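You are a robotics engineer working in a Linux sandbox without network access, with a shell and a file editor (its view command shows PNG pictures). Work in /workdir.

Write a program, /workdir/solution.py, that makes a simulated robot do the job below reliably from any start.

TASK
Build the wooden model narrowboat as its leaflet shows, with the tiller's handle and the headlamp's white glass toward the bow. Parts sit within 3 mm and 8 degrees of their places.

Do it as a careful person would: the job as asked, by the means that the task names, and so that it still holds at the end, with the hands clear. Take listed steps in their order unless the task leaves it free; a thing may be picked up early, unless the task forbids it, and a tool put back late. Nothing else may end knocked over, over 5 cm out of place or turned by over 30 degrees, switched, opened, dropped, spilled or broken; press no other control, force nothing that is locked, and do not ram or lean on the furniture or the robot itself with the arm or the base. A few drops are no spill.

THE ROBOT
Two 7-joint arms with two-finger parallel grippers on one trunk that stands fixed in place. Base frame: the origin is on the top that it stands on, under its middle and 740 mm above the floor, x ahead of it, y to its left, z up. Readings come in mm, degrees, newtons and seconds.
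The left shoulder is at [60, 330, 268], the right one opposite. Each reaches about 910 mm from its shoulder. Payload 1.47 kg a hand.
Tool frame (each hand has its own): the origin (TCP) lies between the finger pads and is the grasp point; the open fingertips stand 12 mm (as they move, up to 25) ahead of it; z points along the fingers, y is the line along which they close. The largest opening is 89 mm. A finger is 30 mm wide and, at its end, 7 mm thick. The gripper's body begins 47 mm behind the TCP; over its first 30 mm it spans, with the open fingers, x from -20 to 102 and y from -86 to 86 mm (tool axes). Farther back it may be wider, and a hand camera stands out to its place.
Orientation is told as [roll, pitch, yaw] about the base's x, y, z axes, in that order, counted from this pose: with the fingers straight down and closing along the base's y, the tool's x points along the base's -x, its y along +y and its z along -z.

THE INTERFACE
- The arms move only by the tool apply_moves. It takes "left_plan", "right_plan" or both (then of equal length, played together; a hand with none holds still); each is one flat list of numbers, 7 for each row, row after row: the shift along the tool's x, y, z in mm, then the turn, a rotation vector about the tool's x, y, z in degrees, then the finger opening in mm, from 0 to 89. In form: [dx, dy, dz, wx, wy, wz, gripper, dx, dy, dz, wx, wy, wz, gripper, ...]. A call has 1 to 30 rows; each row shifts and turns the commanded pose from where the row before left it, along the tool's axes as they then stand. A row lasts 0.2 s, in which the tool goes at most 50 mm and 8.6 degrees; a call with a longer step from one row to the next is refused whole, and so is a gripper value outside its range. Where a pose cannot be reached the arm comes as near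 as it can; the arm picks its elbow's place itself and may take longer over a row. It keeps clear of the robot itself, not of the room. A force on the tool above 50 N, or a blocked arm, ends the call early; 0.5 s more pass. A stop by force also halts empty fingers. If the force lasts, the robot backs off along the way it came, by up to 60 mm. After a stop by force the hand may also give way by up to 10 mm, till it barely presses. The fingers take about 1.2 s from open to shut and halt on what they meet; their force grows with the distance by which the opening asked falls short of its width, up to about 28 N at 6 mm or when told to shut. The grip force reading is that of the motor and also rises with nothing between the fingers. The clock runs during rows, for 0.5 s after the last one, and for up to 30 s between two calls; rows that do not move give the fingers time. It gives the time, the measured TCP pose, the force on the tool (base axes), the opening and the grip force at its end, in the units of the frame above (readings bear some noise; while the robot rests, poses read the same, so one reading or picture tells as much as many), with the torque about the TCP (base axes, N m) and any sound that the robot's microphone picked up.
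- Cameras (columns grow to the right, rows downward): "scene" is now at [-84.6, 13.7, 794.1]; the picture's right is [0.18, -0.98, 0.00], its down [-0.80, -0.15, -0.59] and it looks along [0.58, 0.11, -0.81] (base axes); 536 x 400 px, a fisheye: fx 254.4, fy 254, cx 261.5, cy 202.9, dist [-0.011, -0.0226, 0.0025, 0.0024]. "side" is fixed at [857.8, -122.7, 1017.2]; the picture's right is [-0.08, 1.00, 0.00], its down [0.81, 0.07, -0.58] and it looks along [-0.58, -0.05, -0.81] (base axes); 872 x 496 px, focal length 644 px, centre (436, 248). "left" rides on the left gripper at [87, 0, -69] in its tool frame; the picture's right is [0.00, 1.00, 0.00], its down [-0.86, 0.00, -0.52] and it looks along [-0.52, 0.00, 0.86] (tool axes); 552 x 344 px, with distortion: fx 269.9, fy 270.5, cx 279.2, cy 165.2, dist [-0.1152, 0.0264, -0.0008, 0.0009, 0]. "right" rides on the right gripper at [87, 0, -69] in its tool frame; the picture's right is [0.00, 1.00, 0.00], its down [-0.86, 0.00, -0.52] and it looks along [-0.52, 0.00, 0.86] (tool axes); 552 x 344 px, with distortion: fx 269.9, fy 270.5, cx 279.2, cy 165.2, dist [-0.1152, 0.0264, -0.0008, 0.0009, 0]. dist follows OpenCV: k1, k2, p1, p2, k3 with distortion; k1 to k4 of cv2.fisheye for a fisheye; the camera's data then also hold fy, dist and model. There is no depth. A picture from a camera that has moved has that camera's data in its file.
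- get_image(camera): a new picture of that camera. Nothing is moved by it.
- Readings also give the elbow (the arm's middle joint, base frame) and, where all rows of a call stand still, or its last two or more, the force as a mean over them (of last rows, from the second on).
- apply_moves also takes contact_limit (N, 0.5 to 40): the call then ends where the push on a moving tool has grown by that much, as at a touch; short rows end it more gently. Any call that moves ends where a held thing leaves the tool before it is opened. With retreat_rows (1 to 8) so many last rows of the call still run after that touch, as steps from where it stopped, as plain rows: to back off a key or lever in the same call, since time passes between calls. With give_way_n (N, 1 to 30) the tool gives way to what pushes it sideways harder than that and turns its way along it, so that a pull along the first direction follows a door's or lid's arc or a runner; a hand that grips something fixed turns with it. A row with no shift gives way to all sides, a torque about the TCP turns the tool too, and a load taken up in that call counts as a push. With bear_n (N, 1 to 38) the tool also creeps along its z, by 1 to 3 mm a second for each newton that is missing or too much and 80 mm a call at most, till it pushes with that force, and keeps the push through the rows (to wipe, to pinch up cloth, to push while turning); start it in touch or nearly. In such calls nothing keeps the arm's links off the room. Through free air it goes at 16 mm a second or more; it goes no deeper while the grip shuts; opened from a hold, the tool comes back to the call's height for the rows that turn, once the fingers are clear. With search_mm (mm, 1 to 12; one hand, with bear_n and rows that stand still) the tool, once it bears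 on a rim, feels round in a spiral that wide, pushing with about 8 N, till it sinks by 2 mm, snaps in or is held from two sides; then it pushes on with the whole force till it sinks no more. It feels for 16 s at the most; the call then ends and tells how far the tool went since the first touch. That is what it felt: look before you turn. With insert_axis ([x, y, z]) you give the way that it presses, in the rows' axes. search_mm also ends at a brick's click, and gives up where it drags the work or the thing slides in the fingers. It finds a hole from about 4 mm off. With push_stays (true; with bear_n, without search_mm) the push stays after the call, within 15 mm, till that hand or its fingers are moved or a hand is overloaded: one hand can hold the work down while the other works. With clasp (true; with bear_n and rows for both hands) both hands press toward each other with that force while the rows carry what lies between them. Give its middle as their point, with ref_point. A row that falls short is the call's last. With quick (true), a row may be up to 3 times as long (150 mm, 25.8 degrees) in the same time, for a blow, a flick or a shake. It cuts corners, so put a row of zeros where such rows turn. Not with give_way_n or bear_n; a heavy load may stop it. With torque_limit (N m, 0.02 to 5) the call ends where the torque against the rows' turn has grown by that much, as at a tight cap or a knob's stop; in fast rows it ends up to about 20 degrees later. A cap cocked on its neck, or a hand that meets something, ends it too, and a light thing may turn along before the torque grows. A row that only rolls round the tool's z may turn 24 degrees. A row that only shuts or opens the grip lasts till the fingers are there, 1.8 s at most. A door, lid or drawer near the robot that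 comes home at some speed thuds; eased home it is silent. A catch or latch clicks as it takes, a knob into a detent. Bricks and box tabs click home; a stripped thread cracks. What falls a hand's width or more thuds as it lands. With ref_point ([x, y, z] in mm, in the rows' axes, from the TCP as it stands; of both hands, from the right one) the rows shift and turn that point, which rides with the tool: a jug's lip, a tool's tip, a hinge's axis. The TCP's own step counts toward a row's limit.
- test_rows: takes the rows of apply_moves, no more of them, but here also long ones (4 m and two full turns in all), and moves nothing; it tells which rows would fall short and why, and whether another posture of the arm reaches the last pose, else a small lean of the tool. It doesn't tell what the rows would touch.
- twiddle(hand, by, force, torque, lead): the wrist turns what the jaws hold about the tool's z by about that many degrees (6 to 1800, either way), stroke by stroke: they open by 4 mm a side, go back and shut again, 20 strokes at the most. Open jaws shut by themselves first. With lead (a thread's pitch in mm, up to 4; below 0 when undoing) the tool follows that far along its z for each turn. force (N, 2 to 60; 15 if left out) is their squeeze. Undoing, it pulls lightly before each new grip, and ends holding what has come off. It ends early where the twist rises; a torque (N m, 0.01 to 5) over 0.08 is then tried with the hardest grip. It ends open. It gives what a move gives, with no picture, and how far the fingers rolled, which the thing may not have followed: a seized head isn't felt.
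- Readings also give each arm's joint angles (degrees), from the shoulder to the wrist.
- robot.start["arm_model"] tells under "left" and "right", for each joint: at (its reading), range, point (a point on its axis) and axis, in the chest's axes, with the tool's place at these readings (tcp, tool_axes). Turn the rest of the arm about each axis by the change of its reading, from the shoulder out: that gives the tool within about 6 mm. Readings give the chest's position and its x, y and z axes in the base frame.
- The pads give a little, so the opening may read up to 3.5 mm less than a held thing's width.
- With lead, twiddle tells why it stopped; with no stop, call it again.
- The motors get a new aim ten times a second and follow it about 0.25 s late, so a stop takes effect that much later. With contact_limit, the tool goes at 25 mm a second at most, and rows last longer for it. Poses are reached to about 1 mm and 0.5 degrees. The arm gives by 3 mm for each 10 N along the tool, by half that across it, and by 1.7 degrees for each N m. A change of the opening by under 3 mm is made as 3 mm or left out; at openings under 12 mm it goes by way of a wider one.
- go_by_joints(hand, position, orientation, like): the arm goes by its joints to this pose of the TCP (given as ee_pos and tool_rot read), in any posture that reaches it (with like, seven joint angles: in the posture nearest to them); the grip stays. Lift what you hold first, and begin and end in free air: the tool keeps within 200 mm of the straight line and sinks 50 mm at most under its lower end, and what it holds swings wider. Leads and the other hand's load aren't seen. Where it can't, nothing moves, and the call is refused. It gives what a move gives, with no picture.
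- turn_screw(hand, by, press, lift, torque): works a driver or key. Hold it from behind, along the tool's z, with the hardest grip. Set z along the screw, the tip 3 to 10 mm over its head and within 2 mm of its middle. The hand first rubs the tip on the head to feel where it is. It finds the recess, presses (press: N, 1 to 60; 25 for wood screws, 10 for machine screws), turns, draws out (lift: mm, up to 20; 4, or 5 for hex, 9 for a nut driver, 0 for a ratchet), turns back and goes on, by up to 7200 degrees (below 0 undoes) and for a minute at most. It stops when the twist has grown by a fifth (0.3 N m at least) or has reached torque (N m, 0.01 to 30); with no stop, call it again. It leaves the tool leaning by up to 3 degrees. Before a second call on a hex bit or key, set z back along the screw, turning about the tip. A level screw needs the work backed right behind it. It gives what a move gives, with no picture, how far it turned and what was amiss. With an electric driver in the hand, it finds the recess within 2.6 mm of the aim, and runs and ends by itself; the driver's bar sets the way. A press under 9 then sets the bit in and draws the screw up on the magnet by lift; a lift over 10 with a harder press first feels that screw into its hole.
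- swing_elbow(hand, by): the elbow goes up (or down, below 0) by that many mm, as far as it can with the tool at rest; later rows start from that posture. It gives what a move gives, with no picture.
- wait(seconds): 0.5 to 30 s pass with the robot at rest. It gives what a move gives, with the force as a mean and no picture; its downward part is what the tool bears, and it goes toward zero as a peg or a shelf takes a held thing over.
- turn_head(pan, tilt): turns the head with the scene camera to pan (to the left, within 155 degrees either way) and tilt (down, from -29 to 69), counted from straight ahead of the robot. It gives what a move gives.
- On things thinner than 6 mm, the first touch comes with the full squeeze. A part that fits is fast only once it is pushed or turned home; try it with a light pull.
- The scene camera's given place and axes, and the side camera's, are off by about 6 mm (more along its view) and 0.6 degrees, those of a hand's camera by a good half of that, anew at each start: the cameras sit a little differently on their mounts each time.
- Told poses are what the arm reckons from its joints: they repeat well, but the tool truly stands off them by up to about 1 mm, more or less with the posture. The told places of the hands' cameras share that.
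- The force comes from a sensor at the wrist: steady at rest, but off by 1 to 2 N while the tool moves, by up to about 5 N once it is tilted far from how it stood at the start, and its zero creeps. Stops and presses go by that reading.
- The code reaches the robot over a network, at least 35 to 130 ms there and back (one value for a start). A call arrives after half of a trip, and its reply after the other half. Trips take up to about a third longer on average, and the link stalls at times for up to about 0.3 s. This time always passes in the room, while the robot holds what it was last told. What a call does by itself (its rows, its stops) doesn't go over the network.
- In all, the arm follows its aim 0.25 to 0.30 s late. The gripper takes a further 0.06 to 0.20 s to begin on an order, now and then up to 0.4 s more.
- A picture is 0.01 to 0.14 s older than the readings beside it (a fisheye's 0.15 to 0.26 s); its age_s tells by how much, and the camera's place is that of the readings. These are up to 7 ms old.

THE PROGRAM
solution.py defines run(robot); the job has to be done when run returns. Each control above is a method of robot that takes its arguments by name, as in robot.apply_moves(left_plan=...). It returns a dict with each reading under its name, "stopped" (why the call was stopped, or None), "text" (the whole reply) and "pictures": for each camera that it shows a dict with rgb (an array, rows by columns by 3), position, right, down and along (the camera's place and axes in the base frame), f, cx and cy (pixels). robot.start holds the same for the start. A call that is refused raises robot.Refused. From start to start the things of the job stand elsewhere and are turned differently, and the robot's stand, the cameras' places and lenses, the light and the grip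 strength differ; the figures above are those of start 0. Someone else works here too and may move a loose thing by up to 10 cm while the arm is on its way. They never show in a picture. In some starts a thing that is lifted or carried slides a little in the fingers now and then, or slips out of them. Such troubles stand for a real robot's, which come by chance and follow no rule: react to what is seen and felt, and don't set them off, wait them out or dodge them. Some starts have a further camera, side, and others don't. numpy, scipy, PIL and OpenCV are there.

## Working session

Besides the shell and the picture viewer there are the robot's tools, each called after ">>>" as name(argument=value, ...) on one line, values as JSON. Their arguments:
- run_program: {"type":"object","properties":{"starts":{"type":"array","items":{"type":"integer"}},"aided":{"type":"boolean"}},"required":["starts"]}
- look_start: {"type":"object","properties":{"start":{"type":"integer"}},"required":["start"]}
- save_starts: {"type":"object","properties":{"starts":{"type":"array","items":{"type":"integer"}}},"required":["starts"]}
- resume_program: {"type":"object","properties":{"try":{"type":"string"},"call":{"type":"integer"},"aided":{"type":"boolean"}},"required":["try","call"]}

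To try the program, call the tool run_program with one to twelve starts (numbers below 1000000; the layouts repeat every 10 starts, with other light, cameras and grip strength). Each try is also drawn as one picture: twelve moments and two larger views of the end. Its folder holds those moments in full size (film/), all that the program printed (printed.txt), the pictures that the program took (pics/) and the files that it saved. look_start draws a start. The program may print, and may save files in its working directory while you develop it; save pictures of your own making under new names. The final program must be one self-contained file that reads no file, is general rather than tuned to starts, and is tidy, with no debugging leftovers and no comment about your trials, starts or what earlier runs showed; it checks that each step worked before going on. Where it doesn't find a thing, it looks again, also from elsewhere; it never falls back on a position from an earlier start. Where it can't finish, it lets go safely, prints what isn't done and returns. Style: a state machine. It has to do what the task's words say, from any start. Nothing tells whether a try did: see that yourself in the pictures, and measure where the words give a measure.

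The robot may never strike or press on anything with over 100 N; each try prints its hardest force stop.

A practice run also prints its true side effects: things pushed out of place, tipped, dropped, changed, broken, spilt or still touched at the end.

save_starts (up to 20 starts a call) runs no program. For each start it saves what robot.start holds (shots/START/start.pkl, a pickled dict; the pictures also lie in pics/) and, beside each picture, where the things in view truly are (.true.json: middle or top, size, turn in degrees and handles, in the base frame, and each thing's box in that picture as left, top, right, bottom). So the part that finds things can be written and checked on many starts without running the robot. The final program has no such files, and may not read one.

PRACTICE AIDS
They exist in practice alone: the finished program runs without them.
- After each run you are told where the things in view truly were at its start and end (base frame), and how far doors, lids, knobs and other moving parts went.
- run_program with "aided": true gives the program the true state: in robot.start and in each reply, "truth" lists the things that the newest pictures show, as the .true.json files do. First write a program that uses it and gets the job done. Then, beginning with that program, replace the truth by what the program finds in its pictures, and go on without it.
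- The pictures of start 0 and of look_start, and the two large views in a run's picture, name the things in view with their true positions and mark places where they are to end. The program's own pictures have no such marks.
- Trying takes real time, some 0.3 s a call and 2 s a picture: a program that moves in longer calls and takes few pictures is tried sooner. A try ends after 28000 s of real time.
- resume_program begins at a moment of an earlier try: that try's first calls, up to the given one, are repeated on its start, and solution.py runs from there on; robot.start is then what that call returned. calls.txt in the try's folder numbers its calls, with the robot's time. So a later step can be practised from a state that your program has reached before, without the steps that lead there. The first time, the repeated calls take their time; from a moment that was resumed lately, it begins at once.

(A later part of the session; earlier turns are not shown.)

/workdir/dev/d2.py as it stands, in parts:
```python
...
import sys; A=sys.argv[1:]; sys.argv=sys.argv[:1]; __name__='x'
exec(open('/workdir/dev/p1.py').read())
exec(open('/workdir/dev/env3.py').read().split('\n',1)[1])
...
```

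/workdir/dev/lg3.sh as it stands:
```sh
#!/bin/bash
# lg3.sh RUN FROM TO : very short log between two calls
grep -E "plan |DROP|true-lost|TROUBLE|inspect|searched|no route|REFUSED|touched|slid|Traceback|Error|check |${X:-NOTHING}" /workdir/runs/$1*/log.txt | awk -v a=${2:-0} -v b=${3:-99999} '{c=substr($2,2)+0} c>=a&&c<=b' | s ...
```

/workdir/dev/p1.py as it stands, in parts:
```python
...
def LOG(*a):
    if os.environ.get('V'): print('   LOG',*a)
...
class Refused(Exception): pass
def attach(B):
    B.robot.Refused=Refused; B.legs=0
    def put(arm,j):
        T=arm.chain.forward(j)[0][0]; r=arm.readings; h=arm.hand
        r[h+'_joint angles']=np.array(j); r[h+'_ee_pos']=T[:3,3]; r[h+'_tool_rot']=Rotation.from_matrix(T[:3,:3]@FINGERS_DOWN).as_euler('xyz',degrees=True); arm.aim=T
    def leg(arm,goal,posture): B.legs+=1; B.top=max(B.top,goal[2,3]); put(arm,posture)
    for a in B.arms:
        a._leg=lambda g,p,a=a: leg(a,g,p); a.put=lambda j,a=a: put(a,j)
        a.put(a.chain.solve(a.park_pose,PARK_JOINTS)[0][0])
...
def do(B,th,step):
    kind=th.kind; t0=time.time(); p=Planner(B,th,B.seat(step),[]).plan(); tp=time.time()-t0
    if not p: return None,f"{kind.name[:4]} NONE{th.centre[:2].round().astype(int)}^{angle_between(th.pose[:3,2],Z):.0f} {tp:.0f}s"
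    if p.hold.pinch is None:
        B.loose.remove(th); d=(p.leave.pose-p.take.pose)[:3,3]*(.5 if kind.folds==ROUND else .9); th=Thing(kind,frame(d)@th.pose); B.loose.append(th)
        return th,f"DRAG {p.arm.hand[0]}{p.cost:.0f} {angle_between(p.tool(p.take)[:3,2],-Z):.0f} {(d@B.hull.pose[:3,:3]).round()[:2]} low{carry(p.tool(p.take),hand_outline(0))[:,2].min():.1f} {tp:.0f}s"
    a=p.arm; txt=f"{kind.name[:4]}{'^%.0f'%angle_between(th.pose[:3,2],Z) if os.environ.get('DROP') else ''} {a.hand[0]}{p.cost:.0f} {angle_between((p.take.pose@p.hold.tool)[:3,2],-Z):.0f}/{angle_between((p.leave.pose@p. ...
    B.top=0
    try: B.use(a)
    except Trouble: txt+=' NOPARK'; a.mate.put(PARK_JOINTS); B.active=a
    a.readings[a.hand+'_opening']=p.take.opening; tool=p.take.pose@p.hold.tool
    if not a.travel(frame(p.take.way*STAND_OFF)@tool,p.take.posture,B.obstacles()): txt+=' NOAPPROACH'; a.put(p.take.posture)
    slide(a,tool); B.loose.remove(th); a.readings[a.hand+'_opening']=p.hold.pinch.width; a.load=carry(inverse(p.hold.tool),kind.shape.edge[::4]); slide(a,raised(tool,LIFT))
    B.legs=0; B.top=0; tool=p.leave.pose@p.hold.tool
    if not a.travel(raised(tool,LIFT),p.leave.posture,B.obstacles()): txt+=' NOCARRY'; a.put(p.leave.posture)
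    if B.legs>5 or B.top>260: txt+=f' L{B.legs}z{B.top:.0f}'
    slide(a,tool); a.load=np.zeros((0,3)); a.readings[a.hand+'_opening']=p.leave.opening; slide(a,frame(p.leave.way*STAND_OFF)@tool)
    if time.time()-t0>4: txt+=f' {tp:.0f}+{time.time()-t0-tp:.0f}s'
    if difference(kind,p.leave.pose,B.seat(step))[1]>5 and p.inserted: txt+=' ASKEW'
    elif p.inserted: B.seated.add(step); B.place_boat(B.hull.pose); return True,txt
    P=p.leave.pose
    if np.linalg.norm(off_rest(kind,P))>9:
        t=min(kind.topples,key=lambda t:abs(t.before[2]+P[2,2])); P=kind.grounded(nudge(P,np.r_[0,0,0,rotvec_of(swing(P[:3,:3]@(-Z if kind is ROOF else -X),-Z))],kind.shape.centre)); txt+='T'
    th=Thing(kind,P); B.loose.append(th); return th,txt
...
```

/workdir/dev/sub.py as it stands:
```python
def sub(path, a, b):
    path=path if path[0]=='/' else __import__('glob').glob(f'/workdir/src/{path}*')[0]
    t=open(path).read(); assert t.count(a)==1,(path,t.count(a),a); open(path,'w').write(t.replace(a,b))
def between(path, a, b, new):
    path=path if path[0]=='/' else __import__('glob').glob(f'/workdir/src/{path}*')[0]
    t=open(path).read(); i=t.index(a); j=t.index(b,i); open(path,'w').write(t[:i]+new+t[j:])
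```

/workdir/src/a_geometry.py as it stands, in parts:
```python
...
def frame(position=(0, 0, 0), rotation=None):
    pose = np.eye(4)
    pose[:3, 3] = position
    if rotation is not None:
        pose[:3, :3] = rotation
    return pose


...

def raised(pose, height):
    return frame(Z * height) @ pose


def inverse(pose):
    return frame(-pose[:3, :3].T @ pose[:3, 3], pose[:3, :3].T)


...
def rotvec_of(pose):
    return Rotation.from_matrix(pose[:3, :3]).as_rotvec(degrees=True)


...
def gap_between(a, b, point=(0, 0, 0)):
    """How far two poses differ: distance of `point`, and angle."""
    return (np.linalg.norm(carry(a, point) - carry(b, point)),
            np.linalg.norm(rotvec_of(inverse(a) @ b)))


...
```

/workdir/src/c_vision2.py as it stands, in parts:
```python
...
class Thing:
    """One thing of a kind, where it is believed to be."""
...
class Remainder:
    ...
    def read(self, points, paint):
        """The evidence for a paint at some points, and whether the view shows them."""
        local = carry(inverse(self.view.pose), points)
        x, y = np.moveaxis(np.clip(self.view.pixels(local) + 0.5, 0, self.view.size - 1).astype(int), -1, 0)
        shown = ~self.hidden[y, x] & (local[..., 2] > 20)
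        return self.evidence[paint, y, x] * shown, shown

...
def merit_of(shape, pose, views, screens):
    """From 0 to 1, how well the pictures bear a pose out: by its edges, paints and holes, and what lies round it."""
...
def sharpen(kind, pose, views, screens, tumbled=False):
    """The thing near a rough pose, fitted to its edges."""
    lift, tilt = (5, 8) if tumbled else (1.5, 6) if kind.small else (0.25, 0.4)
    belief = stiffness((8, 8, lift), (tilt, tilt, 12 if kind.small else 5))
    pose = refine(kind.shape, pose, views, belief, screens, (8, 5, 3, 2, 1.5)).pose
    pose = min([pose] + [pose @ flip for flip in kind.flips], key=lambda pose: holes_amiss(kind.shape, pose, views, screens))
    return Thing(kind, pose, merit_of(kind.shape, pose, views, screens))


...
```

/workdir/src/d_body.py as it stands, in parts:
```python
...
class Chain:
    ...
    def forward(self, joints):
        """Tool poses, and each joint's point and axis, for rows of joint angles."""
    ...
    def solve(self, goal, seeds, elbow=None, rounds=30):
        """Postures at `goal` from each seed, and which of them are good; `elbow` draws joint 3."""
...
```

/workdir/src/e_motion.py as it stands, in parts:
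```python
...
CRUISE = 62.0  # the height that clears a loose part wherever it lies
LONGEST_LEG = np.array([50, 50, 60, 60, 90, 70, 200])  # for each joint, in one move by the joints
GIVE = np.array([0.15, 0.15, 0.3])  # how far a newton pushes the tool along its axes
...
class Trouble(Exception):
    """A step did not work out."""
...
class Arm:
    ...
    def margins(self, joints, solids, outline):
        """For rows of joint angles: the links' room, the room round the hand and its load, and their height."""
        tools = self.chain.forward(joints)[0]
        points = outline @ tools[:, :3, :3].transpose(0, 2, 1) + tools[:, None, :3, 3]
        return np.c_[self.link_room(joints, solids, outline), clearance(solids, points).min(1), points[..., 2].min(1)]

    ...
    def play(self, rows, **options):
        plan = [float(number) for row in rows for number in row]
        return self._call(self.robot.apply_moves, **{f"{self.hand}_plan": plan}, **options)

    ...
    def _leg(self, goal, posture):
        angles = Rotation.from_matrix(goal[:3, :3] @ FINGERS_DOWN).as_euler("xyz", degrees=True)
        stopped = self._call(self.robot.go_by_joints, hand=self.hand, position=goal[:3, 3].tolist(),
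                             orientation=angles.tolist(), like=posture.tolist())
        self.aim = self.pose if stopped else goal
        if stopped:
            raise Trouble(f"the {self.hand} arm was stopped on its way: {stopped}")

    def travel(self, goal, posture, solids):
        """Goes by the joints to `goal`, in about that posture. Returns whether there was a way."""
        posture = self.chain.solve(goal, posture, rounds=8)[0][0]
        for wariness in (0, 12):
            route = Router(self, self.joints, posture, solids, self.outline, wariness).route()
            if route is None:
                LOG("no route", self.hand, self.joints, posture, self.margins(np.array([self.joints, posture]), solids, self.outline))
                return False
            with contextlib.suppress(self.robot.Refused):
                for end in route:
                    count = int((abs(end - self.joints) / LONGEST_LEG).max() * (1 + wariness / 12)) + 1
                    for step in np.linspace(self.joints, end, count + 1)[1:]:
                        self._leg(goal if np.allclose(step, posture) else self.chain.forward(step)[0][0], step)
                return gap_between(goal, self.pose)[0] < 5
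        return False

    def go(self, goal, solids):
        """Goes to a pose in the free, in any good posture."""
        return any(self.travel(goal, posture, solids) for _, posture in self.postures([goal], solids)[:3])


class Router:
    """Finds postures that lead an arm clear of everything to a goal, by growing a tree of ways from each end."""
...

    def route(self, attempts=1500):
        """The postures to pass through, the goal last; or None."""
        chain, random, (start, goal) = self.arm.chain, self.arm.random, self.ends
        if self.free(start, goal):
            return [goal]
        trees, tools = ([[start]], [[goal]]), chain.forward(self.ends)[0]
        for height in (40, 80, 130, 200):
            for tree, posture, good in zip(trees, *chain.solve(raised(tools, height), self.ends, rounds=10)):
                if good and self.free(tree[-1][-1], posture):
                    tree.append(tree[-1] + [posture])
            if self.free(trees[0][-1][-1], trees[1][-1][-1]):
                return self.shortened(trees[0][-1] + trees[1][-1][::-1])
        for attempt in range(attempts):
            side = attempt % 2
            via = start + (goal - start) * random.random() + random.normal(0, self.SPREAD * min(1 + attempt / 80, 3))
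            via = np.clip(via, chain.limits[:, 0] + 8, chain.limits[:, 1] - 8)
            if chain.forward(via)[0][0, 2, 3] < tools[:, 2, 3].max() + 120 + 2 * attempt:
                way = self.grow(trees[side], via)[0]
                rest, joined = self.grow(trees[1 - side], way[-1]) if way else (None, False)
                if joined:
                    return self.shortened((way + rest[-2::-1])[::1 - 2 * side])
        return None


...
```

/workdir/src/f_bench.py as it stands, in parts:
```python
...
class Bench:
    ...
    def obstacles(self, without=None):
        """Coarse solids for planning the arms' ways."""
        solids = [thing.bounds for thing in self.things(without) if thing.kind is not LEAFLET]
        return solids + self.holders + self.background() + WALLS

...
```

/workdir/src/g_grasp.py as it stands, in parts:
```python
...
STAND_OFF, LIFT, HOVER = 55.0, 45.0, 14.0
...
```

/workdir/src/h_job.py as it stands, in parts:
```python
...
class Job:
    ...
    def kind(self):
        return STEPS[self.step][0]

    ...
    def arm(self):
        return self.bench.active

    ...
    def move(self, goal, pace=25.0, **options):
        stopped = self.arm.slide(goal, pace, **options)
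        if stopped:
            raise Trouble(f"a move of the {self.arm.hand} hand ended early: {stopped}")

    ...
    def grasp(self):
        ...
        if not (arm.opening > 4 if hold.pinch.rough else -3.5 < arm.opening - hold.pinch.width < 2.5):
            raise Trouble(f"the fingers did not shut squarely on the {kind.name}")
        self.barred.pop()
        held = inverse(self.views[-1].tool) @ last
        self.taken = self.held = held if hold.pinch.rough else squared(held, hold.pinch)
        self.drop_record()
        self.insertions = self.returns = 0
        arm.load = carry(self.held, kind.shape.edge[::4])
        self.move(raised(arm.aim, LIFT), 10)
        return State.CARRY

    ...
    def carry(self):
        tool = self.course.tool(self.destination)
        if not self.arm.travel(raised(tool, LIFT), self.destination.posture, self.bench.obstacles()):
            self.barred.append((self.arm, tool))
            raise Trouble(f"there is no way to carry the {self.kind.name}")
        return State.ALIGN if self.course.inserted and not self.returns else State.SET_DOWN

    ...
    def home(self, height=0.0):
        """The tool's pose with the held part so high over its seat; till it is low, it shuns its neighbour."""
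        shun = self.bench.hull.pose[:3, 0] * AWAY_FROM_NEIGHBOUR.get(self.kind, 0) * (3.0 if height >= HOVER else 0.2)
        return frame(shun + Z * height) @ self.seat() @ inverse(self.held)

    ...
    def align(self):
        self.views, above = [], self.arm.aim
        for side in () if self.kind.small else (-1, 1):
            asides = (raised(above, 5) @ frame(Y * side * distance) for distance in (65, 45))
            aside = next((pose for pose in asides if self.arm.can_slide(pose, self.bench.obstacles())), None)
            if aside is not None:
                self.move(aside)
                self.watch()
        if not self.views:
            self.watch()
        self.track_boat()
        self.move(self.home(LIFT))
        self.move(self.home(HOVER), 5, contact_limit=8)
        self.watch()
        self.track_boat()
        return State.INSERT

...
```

>>> run_program(starts=[80,83,84,86], aided=true)

```text
start 80: the program ran to its end; ended at 2985 s after 1409 calls; force stops 0; side effects: none; picture: runs/028_start80/film.png
truly, at the start (base frame, mm): model hull middle [210.0, -70.0, 26.0], turned -77.0 degrees; red cabin middle [381.0, 282.0, 21.0], turned 128.0 degrees; blue cabin middle [366.0, 375.0, 17.0], turned -8.0 degrees; green cabin middle [193.0, 228.0, 21.0], turned 97.0 degrees; cabin roof middle [368.0, -77.0, 21.0], turned -82.0 degrees; model chimney middle [424.0, -538.0, 7.0], turned 30.0 degrees; model water can middle [137.0, -500.0, 10.0], turned 63.0 degrees; mushroom vent middle [375.0, -241.0, 12.0], turned -156.0 degrees; mushroom vent middle [515.0, -353.0, 12.0], turned 147.0 degrees; model life ring middle [177.0, -457.0, 5.0], turned 163.0 degrees; model tiller middle [381.0, -346.0, 6.0], turned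 152.0 degrees; bow board middle [257.0, -500.0, 32.0], turned -91.0 degrees; model headlamp middle [171.0, -315.0, 18.0], turned -96.0 degrees; model boat leaflet middle [535.0, -63.0, 133.0], turned -91.0 degrees; grey relay middle [620.0, -460.0, 26.0], turned 0.0 degrees; roof rest middle [368.0, -77.0, 6.0], turned -82.0 degrees
truly, at the end (base frame, mm): model hull middle [210.0, -70.0, 26.0], turned -77.0 degrees; red cabin middle [187.0, 33.0, 63.0], turned 103.0 degrees; blue cabin middle [201.0, -27.0, 59.0], turned -77.0 degrees; green cabin middle [220.0, -110.0, 63.0], turned 103.0 degrees; cabin roof middle [206.0, -50.0, 85.0], turned -77.0 degrees; model chimney middle [182.0, 54.0, 98.0], turned -22.0 degrees; model water can middle [80.0, -415.0, 10.0], turned 129.0 degrees; mushroom vent middle [203.0, -35.0, 88.0], turned -104.0 degrees; mushroom vent middle [229.0, -149.0, 88.0], turned -7.0 degrees; model life ring middle [212.0, -77.0, 89.0], turned -44.0 degrees; model tiller middle [466.0, 316.0, 17.0], turned -94.0 degrees; bow board middle [238.0, -192.0, 58.0], turned 102.0 degrees; model headlamp middle [247.0, -228.0, 51.0], turned -77.0 degrees
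Setback in ALIGN: a move of the left hand ended early: the held thing left the tool (practice)
Setback in ALIGN: a move of the right hand ended early: the held thing left the tool (practice)
Setback in PLAN: there is no way to take the water can
Setback in PLAN: there is no way to take the water can
Setback in PLAN: there is no way to take the water can
Setback in PLAN: there is no way to take the water can
Setback in PLAN: there is no way to take the water can
Setback in PLAN: there is no way to take the water can
Setback in PLAN: there is no way to take the water can
Setback in PLAN: there is no way to take the water can
Setback in PLAN: there is no way to take the water can
Setback in PLAN: there is no way to take the water can
Setback in GRASP: a move of the right hand ended early: the held thing left the tool (practice)
Setback in CARRY: the right arm was stopped on its way: the held thing left the tool (practice)
Setback in CARRY: the right arm was stopped on its way: the held thing left the tool (practice)
Setback in GRASP: a move of the left hand ended early: the held thing left the tool (practice)
Not done: water can, tiller

start 83: the program ran to its end; ended at 3367 s after 1799 calls; force stops 0; side effects: none; picture: runs/028_start83/film.png
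truly, at the start (base frame, mm): model hull middle [245.0, 16.0, 26.0], turned -90.0 degrees; red cabin middle [104.0, 174.0, 21.0], turned -101.0 degrees; blue cabin middle [394.0, 355.0, 17.0], turned 5.0 degrees; green cabin middle [518.0, 343.0, 21.0], turned -83.0 degrees; cabin roof middle [357.0, 16.0, 21.0], turned -85.0 degrees; model chimney middle [126.0, 91.0, 7.0], turned -35.0 degrees; model water can middle [459.0, -222.0, 10.0], turned -149.0 degrees; mushroom vent middle [421.0, -265.0, 12.0], turned -6.0 degrees; mushroom vent middle [388.0, -147.0, 12.0], turned 55.0 degrees; model life ring middle [182.0, -284.0, 5.0], turned -169.0 degrees; model tiller middle [348.0, -187.0, 6.0], turned -154.0 degrees; bow board middle [255.0, -403.0, 32.0], turned -90.0 degrees; model headlamp middle [83.0, -133.0, 18.0], turned 80.0 degrees; model boat leaflet middle [526.0, 38.0, 133.0], turned -92.0 degrees; peg board middle [290.0, -325.0, 8.0], turned -90.0 degrees; roof rest middle [357.0, 16.0, 6.0], turned -85.0 degrees
truly, at the end (base frame, mm): model hull middle [245.0, 16.0, 26.0], turned -90.0 degrees; red cabin middle [244.0, 121.0, 63.0], turned 91.0 degrees; blue cabin middle [245.0, 60.0, 59.0], turned -89.0 degrees; green cabin middle [245.0, -25.0, 63.0], turned -90.0 degrees; cabin roof middle [245.0, 36.0, 85.0], turned -90.0 degrees; model chimney middle [245.0, 144.0, 98.0], turned 58.0 degrees; model water can middle [589.0, -128.0, 13.0], turned -39.0 degrees; mushroom vent middle [246.0, 52.0, 88.0], turned 27.0 degrees; mushroom vent middle [246.0, -65.0, 88.0], turned -159.0 degrees; model life ring middle [245.0, 9.0, 89.0], turned 111.0 degrees; model tiller middle [408.0, 4.0, 17.0], turned 1.0 degrees; bow board middle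 [331.0, 333.0, 4.0], turned 47.0 degrees; model headlamp middle [246.0, -146.0, 51.0], turned -90.0 degrees
Setback in CARRY: the right arm was stopped on its way: the held thing left the tool (practice)
Setback in CARRY: the left arm was stopped on its way: the held thing left the tool (practice)
Setback in CARRY: the left arm was stopped on its way: the held thing left the tool (practice)
Setback in CARRY: the left arm was stopped on its way: the held thing left the tool (practice)
Setback in CARRY: the right arm was stopped on its way: the held thing left the tool (practice)
Setback in CARRY: the left arm was stopped on its way: the held thing left the tool (practice)
Setback in GRASP: a move of the left hand ended early: the held thing left the tool (practice)
Setback in GRASP: a move of the left hand ended early: the held thing left the tool (practice)
Setback in GRASP: the fingers did not shut squarely on the life ring
Setback in CARRY: the right arm was stopped on its way: stopped (right hand): the held thing left the tool; the commanded pose is now the measured one
Setback in CARRY: the left arm was stopped on its way: the held thing left the tool (practice)
Setback in GRASP: a move of the left hand ended early: the held thing left the tool (practice)
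Not done: water can, tiller, bow board

start 84: the program ran to its end; ended at 1705 s after 989 calls; force stops 0; side effects: none; picture: runs/028_start84/film.png
truly, at the start (base frame, mm): model hull middle [256.0, 29.0, 26.0], turned -90.0 degrees; red cabin middle [481.0, 340.0, 21.0], turned 77.0 degrees; blue cabin middle [283.0, 466.0, 17.0], turned 102.0 degrees; green cabin middle [253.0, 339.0, 21.0], turned 158.0 degrees; cabin roof middle [389.0, 68.0, 21.0], turned -86.0 degrees; model chimney middle [99.0, -64.0, 7.0], turned 63.0 degrees; model water can middle [408.0, -383.0, 10.0], turned -41.0 degrees; mushroom vent middle [135.0, -9.0, 12.0], turned -157.0 degrees; mushroom vent middle [387.0, -144.0, 12.0], turned 20.0 degrees; model life ring middle [310.0, -328.0, 5.0], turned 50.0 degrees; model tiller middle [460.0, -235.0, 6.0], turned 176.0 degrees; bow board middle [162.0, -416.0, 32.0], turned -104.0 degrees; model headlamp middle [382.0, -215.0, 18.0], turned -153.0 degrees; grey relay middle [620.0, -360.0, 26.0], turned 0.0 degrees; large green fuse middle [674.0, -415.0, 23.0], turned -90.0 degrees; model boat leaflet middle [547.0, 44.0, 133.0], turned -90.0 degrees
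truly, at the end (base frame, mm): model hull middle [256.0, 29.0, 26.0], turned -90.0 degrees; red cabin middle [257.0, 135.0, 63.0], turned 90.0 degrees; blue cabin middle [256.0, 74.0, 59.0], turned 90.0 degrees; green cabin middle [256.0, -12.0, 63.0], turned 90.0 degrees; cabin roof middle [257.0, 50.0, 85.0], turned -90.0 degrees; model chimney middle [258.0, 157.0, 98.0], turned -104.0 degrees; model water can middle [257.0, 105.0, 93.0], turned -34.0 degrees; mushroom vent middle [257.0, 65.0, 88.0], turned 162.0 degrees; mushroom vent middle [256.0, -52.0, 88.0], turned 1.0 degrees; model life ring middle [256.0, 22.0, 89.0], turned 16.0 degrees; model tiller middle [257.0, 191.0, 63.0], turned -90.0 degrees; bow board middle [255.0, -96.0, 58.0], turned -90.0 degrees; model headlamp middle [256.0, -133.0, 51.0], turned -90.0 degrees
Setback in CARRY: the left arm was stopped on its way: the held thing left the tool (practice)
Setback in CARRY: the right arm was stopped on its way: the held thing left the tool (practice)
Setback in CARRY: the left arm was stopped on its way: the held thing left the tool (practice)
Setback in CARRY: the left arm was stopped on its way: the held thing left the tool (practice)
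Setback in GRASP: a move of the right hand ended early: the held thing left the tool (practice)
Setback in GRASP: a move of the right hand ended early: the held thing left the tool (practice)
Setback in CARRY: the left arm was stopped on its way: the held thing left the tool (practice)
Setback in CARRY: the right arm was stopped on its way: the held thing left the tool (practice)
Setback in GRASP: a move of the right hand ended early: the held thing left the tool (practice)
Setback in GRASP: a move of the right hand ended early: the held thing left the tool (practice)
The narrowboat is built.

start 86: the program ran to its end; ended at 3894 s after 2037 calls; force stops 0; side effects: model vent1 on the floor; picture: runs/028_start86/film.png
truly, at the start (base frame, mm): model hull middle [255.0, -70.0, 26.0], turned -90.0 degrees; red cabin middle [124.0, 88.0, 21.0], turned -46.0 degrees; blue cabin middle [224.0, 403.0, 17.0], turned -101.0 degrees; green cabin middle [275.0, 256.0, 21.0], turned -36.0 degrees; cabin roof middle [369.0, -33.0, 21.0], turned -92.0 degrees; model chimney middle [411.0, -426.0, 7.0], turned 66.0 degrees; model water can middle [523.0, -311.0, 10.0], turned -152.0 degrees; mushroom vent middle [477.0, -459.0, 12.0], turned -146.0 degrees; mushroom vent middle [45.0, -476.0, 12.0], turned 81.0 degrees; model life ring middle [367.0, -444.0, 15.0], turned 85.0 degrees; model tiller middle [403.0, -288.0, 6.0], turned 81.0 degrees; bow board middle [255.0, -503.0, 32.0], turned -90.0 degrees; model headlamp middle [172.0, -461.0, 18.0], turned -152.0 degrees; model boat leaflet middle [531.0, -22.0, 133.0], turned -90.0 degrees; roof rest middle [369.0, -33.0, 6.0], turned -92.0 degrees; peg board middle [290.0, -425.0, 8.0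], turned -90.0 degrees
truly, at the end (base frame, mm): model hull middle [250.0, -70.0, 26.0], turned -91.0 degrees; red cabin middle [252.0, 35.0, 63.0], turned -91.0 degrees; blue cabin middle [251.0, -26.0, 59.0], turned 89.0 degrees; green cabin middle [250.0, -112.0, 63.0], turned -91.0 degrees; cabin roof middle [250.0, -51.0, 85.0], turned -91.0 degrees; model chimney middle [253.0, 57.0, 98.0], turned 70.0 degrees; model water can middle [251.0, 5.0, 93.0], turned -20.0 degrees; mushroom vent middle [459.0, -834.0, -732.0], turned -128.0 degrees; mushroom vent middle [251.0, -35.0, 88.0], turned -112.0 degrees; model life ring middle [656.0, -494.0, 23.0], turned 109.0 degrees; model tiller middle [375.0, -328.0, 6.0], turned -140.0 degrees; bow board middle [248.0, -195.0, 58.0], turned -91.0 degrees; model headlamp middle [247.0, -232.0, 51.0], turned -92.0 degrees
Setback in GRASP: a move of the right hand ended early: the held thing left the tool (practice)
Setback in CARRY: the right arm was stopped on its way: the held thing left the tool (practice)
Setback in GRASP: a move of the right hand ended early: the held thing left the tool (practice)
Setback in CARRY: the right arm was stopped on its way: the held thing left the tool (practice)
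Setback in GRASP: a move of the right hand ended early: the held thing left the tool (practice)
Setback in CARRY: the right arm was stopped on its way: stopped (right hand): the held thing left the tool; the commanded pose is now the measured one
Setback in GRASP: a move of the right hand ended early: the held thing left the tool (practice)
Setback in CARRY: the right arm was stopped on its way: the held thing left the tool (practice)
Setback in GRASP: a move of the right hand ended early: the held thing left the tool (practice)
Setback in CARRY: the right arm was stopped on its way: stopped (right hand): the held thing left the tool; the commanded pose is now the measured one
Setback in CARRY: the right arm was stopped on its way: the held thing left the tool (practice)
Setback in CARRY: the right arm was stopped on its way: the held thing left the tool (practice)
Setback in CARRY: the right arm was stopped on its way: stopped (right hand): the held thing left the tool; the commanded pose is now the measured one
Setback in GRASP: a move of the right hand ended early: stopped in row 3 (right hand): the held thing left the tool; the commanded pose is now the measured one
Setback in ALIGN: the boat is not where it was
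Setback in SET_DOWN: the bow board is no longer in the fingers
Not done: vent, life ring, tiller
```

```bash
cd /workdir; W=120 dev/lg3.sh 028_start80 300 1409 | grep -E "can|till|DROP" | head -42
```

```text
c407 DROP roalign [143 -65 150] hull [-19 -64 150] 0.0
c629 TROUBLE there is no way to take can
c634 true-lost can [80 -415 10] hull [305 -207 9.4] tilt 92 yaw 129
c649 inspect [81 -416 12] can 3 can@[79 -415 10]t93m0.6
c649 TROUBLE there is no way to take can
c668 inspect [81 -416 12] can 3 can@[80 -415 10]t93m0.6
c668 TROUBLE there is no way to take can
c687 inspect [80 -416 12] can 3 can@[80 -415 10]t93m0.6
c687 TROUBLE there is no way to take can
c706 inspect [81 -416 12] can 3 can@[79 -415 10]t93m0.6
c706 TROUBLE there is no way to take can
c725 inspect [81 -416 12] can 3 can@[80 -415 10]t92m0.6
c725 TROUBLE there is no way to take can
c744 inspect [81 -416 12] can 3 can@[80 -415 10]t93m0.6
c744 TROUBLE there is no way to take can
c763 inspect [81 -415 12] can 3 can@[79 -415 10]t93m0.6
c763 TROUBLE there is no way to take can
c782 inspect [81 -416 12] can 3 can@[79 -415 10]t93m0.6
c782 TROUBLE there is no way to take can
c801 inspect [81 -415 12] can 3 can@[80 -415 10]t93m0.6
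c801 TROUBLE there is no way to take can
c820 inspect [81 -415 12] can 3 can@[80 -415 11]t93m0.6
c861 DROP vent lift [514 -353 79] hull [346 230 80] 0.0
c998 DROP ring first [273 -372 112] hull [308 -9.4 113] 0.0
c1043 plan tiller@[381 -346 6.6]t90m0.7 right 147 detour 12 15 15
c1058 DROP tiller first [392 -349 116] hull [313 113 116] 0.0
c1065 true-lost tiller [434 -367 17] hull [340 150 17] tilt 90 yaw -175
c1080 inspect [435 -365 12] tiller 3 tiller@[434 -367 17]t89m0.5
c1080 plan tiller@[434 -367 17]t89m0.5 right 1031 detour 12 0.0 0.0
c1105 plan tiller@[464 -420 18]t91m0.0 right 1032 detour 12 0.0 0.0
c1124 plan tiller@[464 -420 18]t91m0.0 right 1036 detour 12 0.0 0.0
c1146 plan tiller@[315 194 18]t91m0.0 right 1031 detour 12 0.0 0.0
c1167 plan tiller@[329 225 18]t91m0.0 right 1019 detour 12 0.0 0.0
c1188 plan tiller@[330 224 18]t91m0.0 left 1033 detour 12 0.0 0.0
c1218 plan tiller@[390 346 18]t90m0.0 left 1025 detour 12 0.0 0.0
c1237 plan tiller@[375 346 18]t90m0.0 left 1024 detour 12 0.0 0.0
c1258 plan tiller@[361 346 17]t92m0.0 left 1028 detour 12 0.0 0.0
c1334 DROP headlamp lift [175 -315 90] hull [231 -88 88] 0.0
```

```bash
cd /workdir && W=110 dev/lg3.sh 028_start83 300 1800 | grep -E "can|till|bow" | awk '{k=$2$3} {if(k==p){n++}else n=0; p=k; if(n<2)print}' | head -34; echo; W=110 dev/lg3.sh 028_start86 300 2100 | grep -E "vent|ring|till|TROU|bow" | grep -v -E "None|left tool"| head -60
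```

```text
c531 plan can@[499 -319 11]t91m0.5 right 78 seat 20 15 76
c554 DROP can first [500 -321 236] hull [338 253 235] 0.0
c564 true-lost can [589 -128 13] hull [145 343 12] tilt 92 yaw -39
c568 inspect [635 -401 12] can 0 None
c603 inspect [586 -225 12] can 0 None
c603 inspect [618 -322 12] can 0 None
c749 inspect [353 -177 12] tiller 3 tiller@[348 -186 5.9]t90m0.7
c760 inspect [253 -397 28] bow board 3 bow board@[255 -402 31]t0m0.7
c760 inspect [618 -229 12] can 0 None
c760 inspect [635 -386 12] can 0 None
c760 inspect [593 -424 12] can 0 None
c908 inspect [390 -129 12] can 3 None
c935 inspect [594 -224 12] can 0 None
c935 inspect [662 -201 12] can 0 None
c935 inspect [631 -216 12] can 0 None
c1021 inspect [593 -220 12] can 0 None
c1021 inspect [662 -197 12] can 0 None
c1090 inspect [589 -426 12] can 0 None
c1152 plan tiller@[348 -186 5.9]t90m0.7 right 123 seat 12 15 75
c1185 true-lost tiller [408 4.0 17] hull [13 161 16] tilt 90 yaw 1.0
c1200 inspect [408 6.4 12] tiller 3 tiller@[407 4.0 -2.9]t90m0.5
c1200 plan tiller@[407 4.0 -2.9]t90m0.5 left 97 seat 12 0.2 89
c1235 inspect [407 6.9 12] tiller 3 tiller@[408 5.3 -3.4]t89m0.6
c1235 plan tiller@[408 5.3 -3.4]t89m0.6 left 91 seat 12 0.0 89
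c1261 inspect [407 6.5 12] tiller 3 tiller@[408 5.2 -3.3]t90m0.6
c1261 plan tiller@[408 5.2 -3.3]t90m0.6 left 0.7 detour DRAG 0.0 0.0
c1287 inspect [407 6.5 12] tiller 3 tiller@[408 5.3 -3.7]t89m0.6
c1287 plan tiller@[408 5.3 -3.7]t89m0.6 left 91 seat 12 0.0 89
c1313 inspect [407 7.1 12] tiller 3 tiller@[408 5.3 -3.7]t89m0.6
c1313 plan tiller@[408 5.3 -3.7]t89m0.6 left 91 seat 12 0.0 89
c1339 inspect [407 7.0 12] tiller 3 tiller@[407 5.2 -3.6]t90m0.6
c1339 plan tiller@[407 5.2 -3.6]t90m0.6 left 1.0 detour DRAG 0.0 0.0
c1365 inspect [407 6.6 12] tiller 3 tiller@[408 5.4 -3.8]t89m0.6
c1365 plan tiller@[408 5.4 -3.8]t89m0.6 left 91 seat 12 0.3 89

c680 plan vent@[477 -458 11]t3m0.9 right 40 seat 20 0.0 0.0
c696 DROP vent first [480 -460 184] hull [390 221 184] 0.0
c703 true-lost vent [480 -474 12] hull [404 221 11] tilt 180 yaw 166
c703 true-lost vent [45 -476 12] hull [403 -213 12] tilt 0 yaw 81
c716 inspect [481 -474 12] vent 3 vent@[479 -474 12]t179m0.9
c716 plan vent@[45 -475 11]t4m0.9 right 62 seat 20 30 30
c744 plan vent@[479 -474 12]t179m0.9 right 204 detour 20 60 15
c758 DROP vent lift [474 -460 71] hull [391 217 71] 0.0
c765 true-lost vent [254 -35 88] hull [-35 -0.1 87] tilt 0 yaw -111
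c778 inspect [481 -475 12] vent 3 vent@[479 -473 12]t179m0.8
c778 plan vent@[479 -473 12]t179m0.8 right 205 detour 20 60 15
c800 true-lost vent [459 -834 -732] hull [765 198 -732] tilt 59 yaw -128
c990 inspect [165 -458 12] vent 3 headlamp@[171 -461 18]t0m0.7
c1001 inspect [423 -346 12] tiller 3 tiller@[420 -337 6.4]t90m0.7
c1011 inspect [254 -501 28] bow board 3 bow board@[254 -503 31]t1m0.7
c1124 true-lost ring [656 -494 23] hull [426 398 22] tilt 0 yaw 109
c1278 inspect [425 -351 12] tiller 3 tiller@[420 -337 6.7]t90m0.7
c1288 inspect [170 -464 12] vent 3 headlamp@[170 -461 18]t1m0.8
c1299 inspect [257 -505 28] bow board 3 bow board@[254 -502 31]t0m0.7
c1387 plan tiller@[420 -337 6.7]t90m0.7 right 107 detour 12 0.0 0.0
c1404 DROP tiller later [457 -347 114] hull [278 200 114] 0.0
c1412 true-lost tiller [375 -328 6.0] hull [258 118 5.7] tilt 90 yaw -140
c1426 inspect [386 -326 12] tiller 3 tiller@[383 -320 -4.3]t90m0.7
c1426 plan tiller@[383 -320 -4.3]t90m0.7 right 61 seat 12 60 30
c1451 inspect [385 -322 12] tiller 3 tiller@[383 -320 -4.2]t91m0.7
c1451 plan tiller@[383 -320 -4.2]t91m0.7 right 60 seat 12 60 31
c1476 inspect [385 -322 12] tiller 3 tiller@[383 -320 -4.3]t91m0.7
c1476 plan tiller@[383 -320 -4.3]t91m0.7 right 59 seat 12 60 30
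c1501 inspect [385 -322 12] tiller 3 tiller@[383 -320 -4.4]t91m0.7
c1501 plan tiller@[383 -320 -4.4]t91m0.7 right 59 seat 12 60 30
c1526 inspect [385 -322 12] tiller 3 tiller@[383 -320 -4.3]t91m0.7
c1526 plan tiller@[383 -320 -4.3]t91m0.7 right 60 seat 12 60 30
c1551 inspect [385 -322 12] tiller 3 tiller@[383 -320 -4.1]t90m0.7
c1551 plan tiller@[383 -320 -4.1]t90m0.7 right 60 seat 12 60 30
c1576 inspect [385 -322 12] tiller 3 tiller@[383 -320 -4.2]t91m0.7
c1576 plan tiller@[383 -320 -4.2]t91m0.7 right 59 seat 12 60 30
c1601 inspect [385 -322 12] tiller 3 tiller@[383 -320 -4.2]t90m0.7
c1601 plan tiller@[383 -320 -4.2]t90m0.7 right 60 seat 12 60 30
c1626 inspect [385 -322 12] tiller 3 tiller@[383 -320 -4.3]t90m0.7
c1626 plan tiller@[383 -320 -4.3]t90m0.7 right 59 seat 12 60 30
c1638 true-lost bow board [254 -503 32] hull [432 -3.7 31] tilt 0 yaw -90
c1651 inspect [385 -322 12] tiller 3 tiller@[383 -320 -4.2]t90m0.7
c1651 plan bow board@[254 -502 31]t0m0.7 right 43 seat 51 15 15
c1667 DROP bow board later [254 -498 121] hull [428 -3.5 120] 0.0
c1674 true-lost bow board [253 -503 32] hull [432 -4.7 31] tilt 0 yaw -90
c1686 inspect [251 -498 28] bow board 3 bow board@[252 -503 31]t0m0.7
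c1686 plan bow board@[252 -503 31]t0m0.7 right 43 seat 51 15 15
c1708 true-lost bow board [270 -292 12] hull [222 13 11] tilt 88 yaw 90
c1731 inspect [268 -288 12] bow board 3 bow board@[270 -292 12]t86m0.8
c1752 plan bow board@[270 -292 12]t86m0.8 right 237 detour 50 30 11
c1771 true-lost bow board [292 -292 12] hull [222 35 11] tilt 87 yaw 90
c1794 inspect [290 -288 12] bow board 3 bow board@[292 -292 12]t86m0.7
c1794 plan bow board@[292 -292 12]t86m0.7 right 235 detour 50 15 3.1
c1822 plan bow board@[462 -421 7.5]t91m0.0 right 139 detour 51 0.0 89
c1843 plan bow board@[255 -118 108]t3m0.0 left 39 seat 51 0.0 0.0
c1880 plan bow board@[247 -194 56]t0m0.0 left 27 seat 51 0.0 0.3
c1893 TROUBLE boat is not where it was
c1898 TROUBLE bow board is no longer in fingers
c1905 true-lost bow board [251 -215 46] hull [144 -4.7 45] tilt 90 yaw 85
c1920 inspect [251 -221 53] bow board 3 bow board@[251 -216 45]t89m0.8
```

```bash
cd /workdir && python - <<'E'
import numpy as np,glob
D=[]
for f in glob.glob('runs/02[01]*/calls.txt'):
    L=[l.split() for l in open(f) if l.split()[0].isdigit()]
    D+=[float(b[1])-float(a[1]) for a,b in zip(L,L[1:]) if b[3]=='go_by_joints']
print(np.percentile(D,[0,1,5,25,50,75,95]).round(2))
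E
awk '{c=substr($2,2)+0} c>=778&&c<=800' runs/028_start86/log.txt | grep -v shown | cut -c1-150 | head -24; grep -E "stopped.*left the tool" runs/028_start86/log.txt | grep -v practice | cut -c1-60
```

```text
[0.8  0.9  1.   1.6  2.1  3.   5.78]
 1343 c778 inspect [481.21 -475.51 12.00] vent 3 vent@[479.80 -473.80 12.40]t179m0.89
 1343 c778 stock (vent@[479.80 -473.80 12.40]t179m0.89) missing ()
 1343 c778 == CHOOSE vent t=1515
 1343 c778 == PLAN vent t=1515
 1396 c778 plan vent@[479.80 -473.80 12.40]t179m0.89 right 205.45 detour 20 60.00 15.00
 1396 c778 == APPROACH vent t=1515
 1410 c783 == GRASP vent t=1557
 1412 c785 sight 0.93 [479.93 -473.50 11.13] (0.38 0.68)
 1414 c789 sight 0.84 [479.91 -474.12 12.03] (1.10 3.06)
 1415 c790 shut 20.10 20 [-0.80 -1.70 1.90]
 1416 c791 == CARRY vent t=1566
 1422 c792   stopped go_by_joints stopped (right hand): the held thing left the tool; the commanded pose is now the measured one
 1422 c792   text heard: thud, thud / stopped (right hand): the held thing left the tool; the commanded pose is now the measured one
 1422 c792 TROUBLE the right arm was stopped on its way: stopped (right hand): the held thing left the tool; the commanded pose is now the measured on
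 1422 c792 == RECOVER vent t=1572
 1423 c793   text heard: thud, thud
 1425 c795 == CHOOSE vent t=1577
 1425 c795 == SEARCH vent t=1577
 1438 c800   true-lost mushroom vent [459.00 -834.00 -732.00] hull [765.27 198.36 -732.38] tilt 59 yaw -128.00
  768 c522   stopped go_by_joints stopped (right hand): the 
  768 c522   text heard: thud / stopped (right hand): the he
  768 c522 TROUBLE the right arm was stopped on its way: sto
 1422 c792   stopped go_by_joints stopped (right hand): the 
 1422 c792   text heard: thud, thud / stopped (right hand): 
 1422 c792 TROUBLE the right arm was stopped on its way: sto
 2600 c1701   stopped go_by_joints stopped (right hand): the
 2600 c1701 TROUBLE the right arm was stopped on its way: st
 2678 c1764   stopped apply_moves stopped in row 3 (right ha
 2678 c1764 TROUBLE a move of the right hand ended early: st
```

```bash
cd /workdir && python - <<'E'
exec(open('/workdir/dev/sub.py').read())
sub('e_motion','''LONGEST_LEG = ''','''CARRYING_PACE = 10.0  # per row; a part that slips out at that speed does not roll far
LONGEST_LEG = ''')
between('e_motion','    def travel(self, goal','    def go(self','''    def _hurry(self, route, wariness):
        for end in route:
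            count = int((abs(end - self.joints) / LONGEST_LEG).max() * (1 + wariness / 12)) + 1
            for step in np.linspace(self.joints, end, count + 1)[1:]:
                self._leg(self.chain.forward(step)[0][0], step)

    def _glide(self, steps):
        """Goes through close-set postures, a row for each. Rows leave the elbow free, so it is set right at times."""
        for some in np.array_split(steps, len(steps) // 8 + 1):
            poses = self.chain.forward(some)[0]
            moves = [inverse(a) @ b for a, b in zip([self.aim, *poses], poses)]
            stopped = self.play([[*move[:3, 3], *rotvec_of(move), self.grip] for move in moves])
            self.aim = self.pose if stopped else poses[-1]
            if stopped:
                raise Trouble(f"the {self.hand} arm was stopped on its way: {stopped}")
            if abs(self.joints - some[-1]).max() > 6 or gap_between(self.aim, self.pose)[0] > 3:
                self._leg(poses[-1], some[-1])

    def travel(self, goal, posture, solids):
        """Goes to `goal`, in about that posture; with a load, slowly and low. Returns whether there was a way."""
        posture = self.chain.solve(goal, posture, rounds=8)[0][0]
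        for wariness in (0, 12):
            router = Router(self, self.joints, posture, solids, self.outline, wariness)
            route = router.route()
            if route is None:
                LOG("no route", self.hand, self.joints, posture, self.margins(np.array([self.joints, posture]), solids, self.outline))
                return False
            with contextlib.suppress(self.robot.Refused):
                if len(self.load):
                    self._glide(router.draped(route)[1:])
                else:
                    self._hurry(route, wariness)
                return gap_between(goal, self.pose)[0] < 5
        return False

''')
sub('e_motion','''    def route(self, attempts=1500):''','''    def spaced(self, way):
        """Postures along a way, one for each row of a slow move."""
        fine = np.vstack([np.linspace(a, b, int(abs(b - a).max()) + 2) for a, b in zip(way, way[1:])])
        tools = self.arm.chain.forward(fine)[0]
        turns = Rotation.from_matrix(tools[:, :3, :3])
        rows = np.max([np.linalg.norm(np.diff(tools[:, :3, 3], axis=0), axis=1) / CARRYING_PACE,
                       np.degrees((turns[:-1].inv() * turns[1:]).magnitude()) / 6,
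                       abs(np.diff(fine, axis=0)).max(1) / 6], axis=0)
        marks = np.r_[0, np.cumsum(rows)]
        even = np.linspace(0, marks[-1], int(marks[-1]) + 2)
        return np.transpose([np.interp(even, marks, column) for column in fine.T])

    def draped(self, route):
        """The route in close-set postures, each let down as far as is safe."""
        chain, steps = self.arm.chain, self.spaced([self.ends[0], *route])
        tools, lowered, count = chain.forward(steps)[0], steps.copy(), np.arange(len(steps))
        depths, sinking = np.zeros(len(steps)), count[1:-1]
        while len(sinking):
            depths[sinking] += 10
            lowered[sinking], good = chain.solve(raised(tools[sinking], -depths[sinking]), lowered[sinking], rounds=4)
            good &= (self.margins(lowered[sinking]) > self.wanted).all(1)
            depths[sinking[~good]] -= 10
            sinking = sinking[good]
        depths = (depths + CARRYING_PACE * abs(count[:, None] - count)).min(1)
        return self.spaced(chain.solve(raised(tools, -depths), steps, rounds=10)[0])

    def route(self, attempts=1500):''')
sub('a_geo','''def raised(pose, height):
    return frame(Z * height) @ pose
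''','''def raised(pose, height):
    return pose + np.multiply.outer(height, frame(Z) - np.eye(4))
''')
sub('h_job','''                self.move(aside)
''','''                self.move(aside, CARRYING_PACE)
''')
sub('h_job','''        self.move(self.home(LIFT))
        self.move(self.home(HOVER)''','''        self.move(self.home(LIFT), CARRYING_PACE)
        self.move(self.home(HOVER)''')
sub('h_job','self.move(raised(arm.aim, LIFT), 10)','self.move(raised(arm.aim, LIFT), CARRYING_PACE)')
sub('c_vision2','''    return Thing(kind, pose, merit_of(kind.shape, pose, views, screens))
''','''    sunken = carry(pose, kind.shape.corners)[:, 2].min() < -6
    return Thing(kind, pose, 0.0 if sunken else merit_of(kind.shape, pose, views, screens))
''')
sub('/workdir/dev/p1.py','''        a._leg=lambda''','''        def glide(steps,a=a):
            T=a.chain.forward(steps)[0]; M=a.margins(steps,B.obstacles(),a.outline); B.legs=len(steps)//10; B.top=T[:,2,3].max(); put(a,steps[-1])
            m=[inverse(p)@q for p,q in zip(T,T[1:])]; assert all(np.linalg.norm(rotvec_of(x))<8 and np.linalg.norm(x[:3,3])<14 for x in m)
            B.note_=f' n{len(steps)} h{M[:20,2].max():.0f}/{M[:,2].max():.0f}'+(f' m{M.min(0).round()}' if (M.min(0)<np.minimum(M[[0,-1]].min(0),(14,22,62))-4).any() else '')
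        a._glide=glide
        a._leg=lambda''')
sub('/workdir/dev/p1.py','''    if B.legs>5 or B.top>260: txt+=f' L{B.legs}z{B.top:.0f}'
''','''    if os.environ.get('H'): txt+=B.note_
''')
E
H=1 python dev/p1.py 1 0 5 & H=1 python dev/p1.py 1 3 6; wait
```

```text
3 red  r31 0/0 n31 h82/87|blue l22 0/0 n44 h74/115|gree l13 0/0 n84 h234/255|roof l23 0/0 n16 h121/121|chim l73 0/90 n54 h95/125 6+1s|wate r77 15/77 n63 h202/225 4+2s|vent r41 0/0 n162 h71/165 3+4s|vent r35 0/0 n23 h121/122|life l83 15/15 n36 h112/132 9+2s|till r125 15/75 n61 h96/148 3+1s ASKEW|till r20 0/0 n35 h118/118|bow  l48 15/15 n32 h74/82 2+2s|head l21 0/0 n35 h74/88
0 red  l21 0/0 n38 h71/87|blue l11 0/0 n55 h72/115|gree r27 0/0 n42 h115/115|roof r20 0/0 n22 h113/121|chim r70 15/75 n73 h71/123 11+2s|wate r124 15/15 DET[311 187] n114 h86/193 6+4s|wate r70 15/77 n33 h98/138|vent l45 0/0 n34 h119/123 4+3s|vent r50 0/0 n71 h71/124 6+2s|life r78 30/30 n53 h71/130 9+1s|till r148 15/15 DET[ 445 -409] n52 h71/72 10+0s|till r73 60/30 n111 h69/138 3+2s|bow  r50 15/15 n49 h72/82|head l77 15/15 n21 h94/94 5+2s
6 red  r37 15/15 n18 h87/87|blue r18 15/15 n50 h73/109|gree r15 0/0 n46 h110/116|roof r20 0/0 n16 h121/121|chim r89 15/75 n58 h71/123 5+1s|wate r68 15/77 n69 h152/185 3+2s|vent r41 0/0 n69 h164/186 3+1s|vent r64 30/30 n59 h71/122 18+1s|life r159 15/15 DETR[ 468 -419] n25 h70/70 9+1s|life r64 0/50 n61 h72/132|till r106 0/0 DET[ 457 -323] n20 h67/67 7+0s|till r72 60/30 n73 h150/197|bow  r46 15/15 n51 h72/82|head r33 30/30 n31 h70/88
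5 red  l33 15/15 n40 h71/87|blue l21 0/0 n32 h113/115|gree l38 15/15 n53 h77/115|roof l22 0/0 n19 h121/121|chim l63 0/90 n126 h71/167 3+6s|wate l92 15/77 n48 h90/123 4+1s|vent r45 0/0 n73 h184/199 4+2s|vent r72 45/45 n28 h107/124 10+0s|life r64 15/15 n36 h122/130 4+0s|till r104 0/0 DET[ 449 -164] n10 h70/70 6+0s|till r72 60/30 n83 h71/150 2+3s|bow  l40 0/0 n32 h75/82|head l19 0/0 n19 h88/88
```

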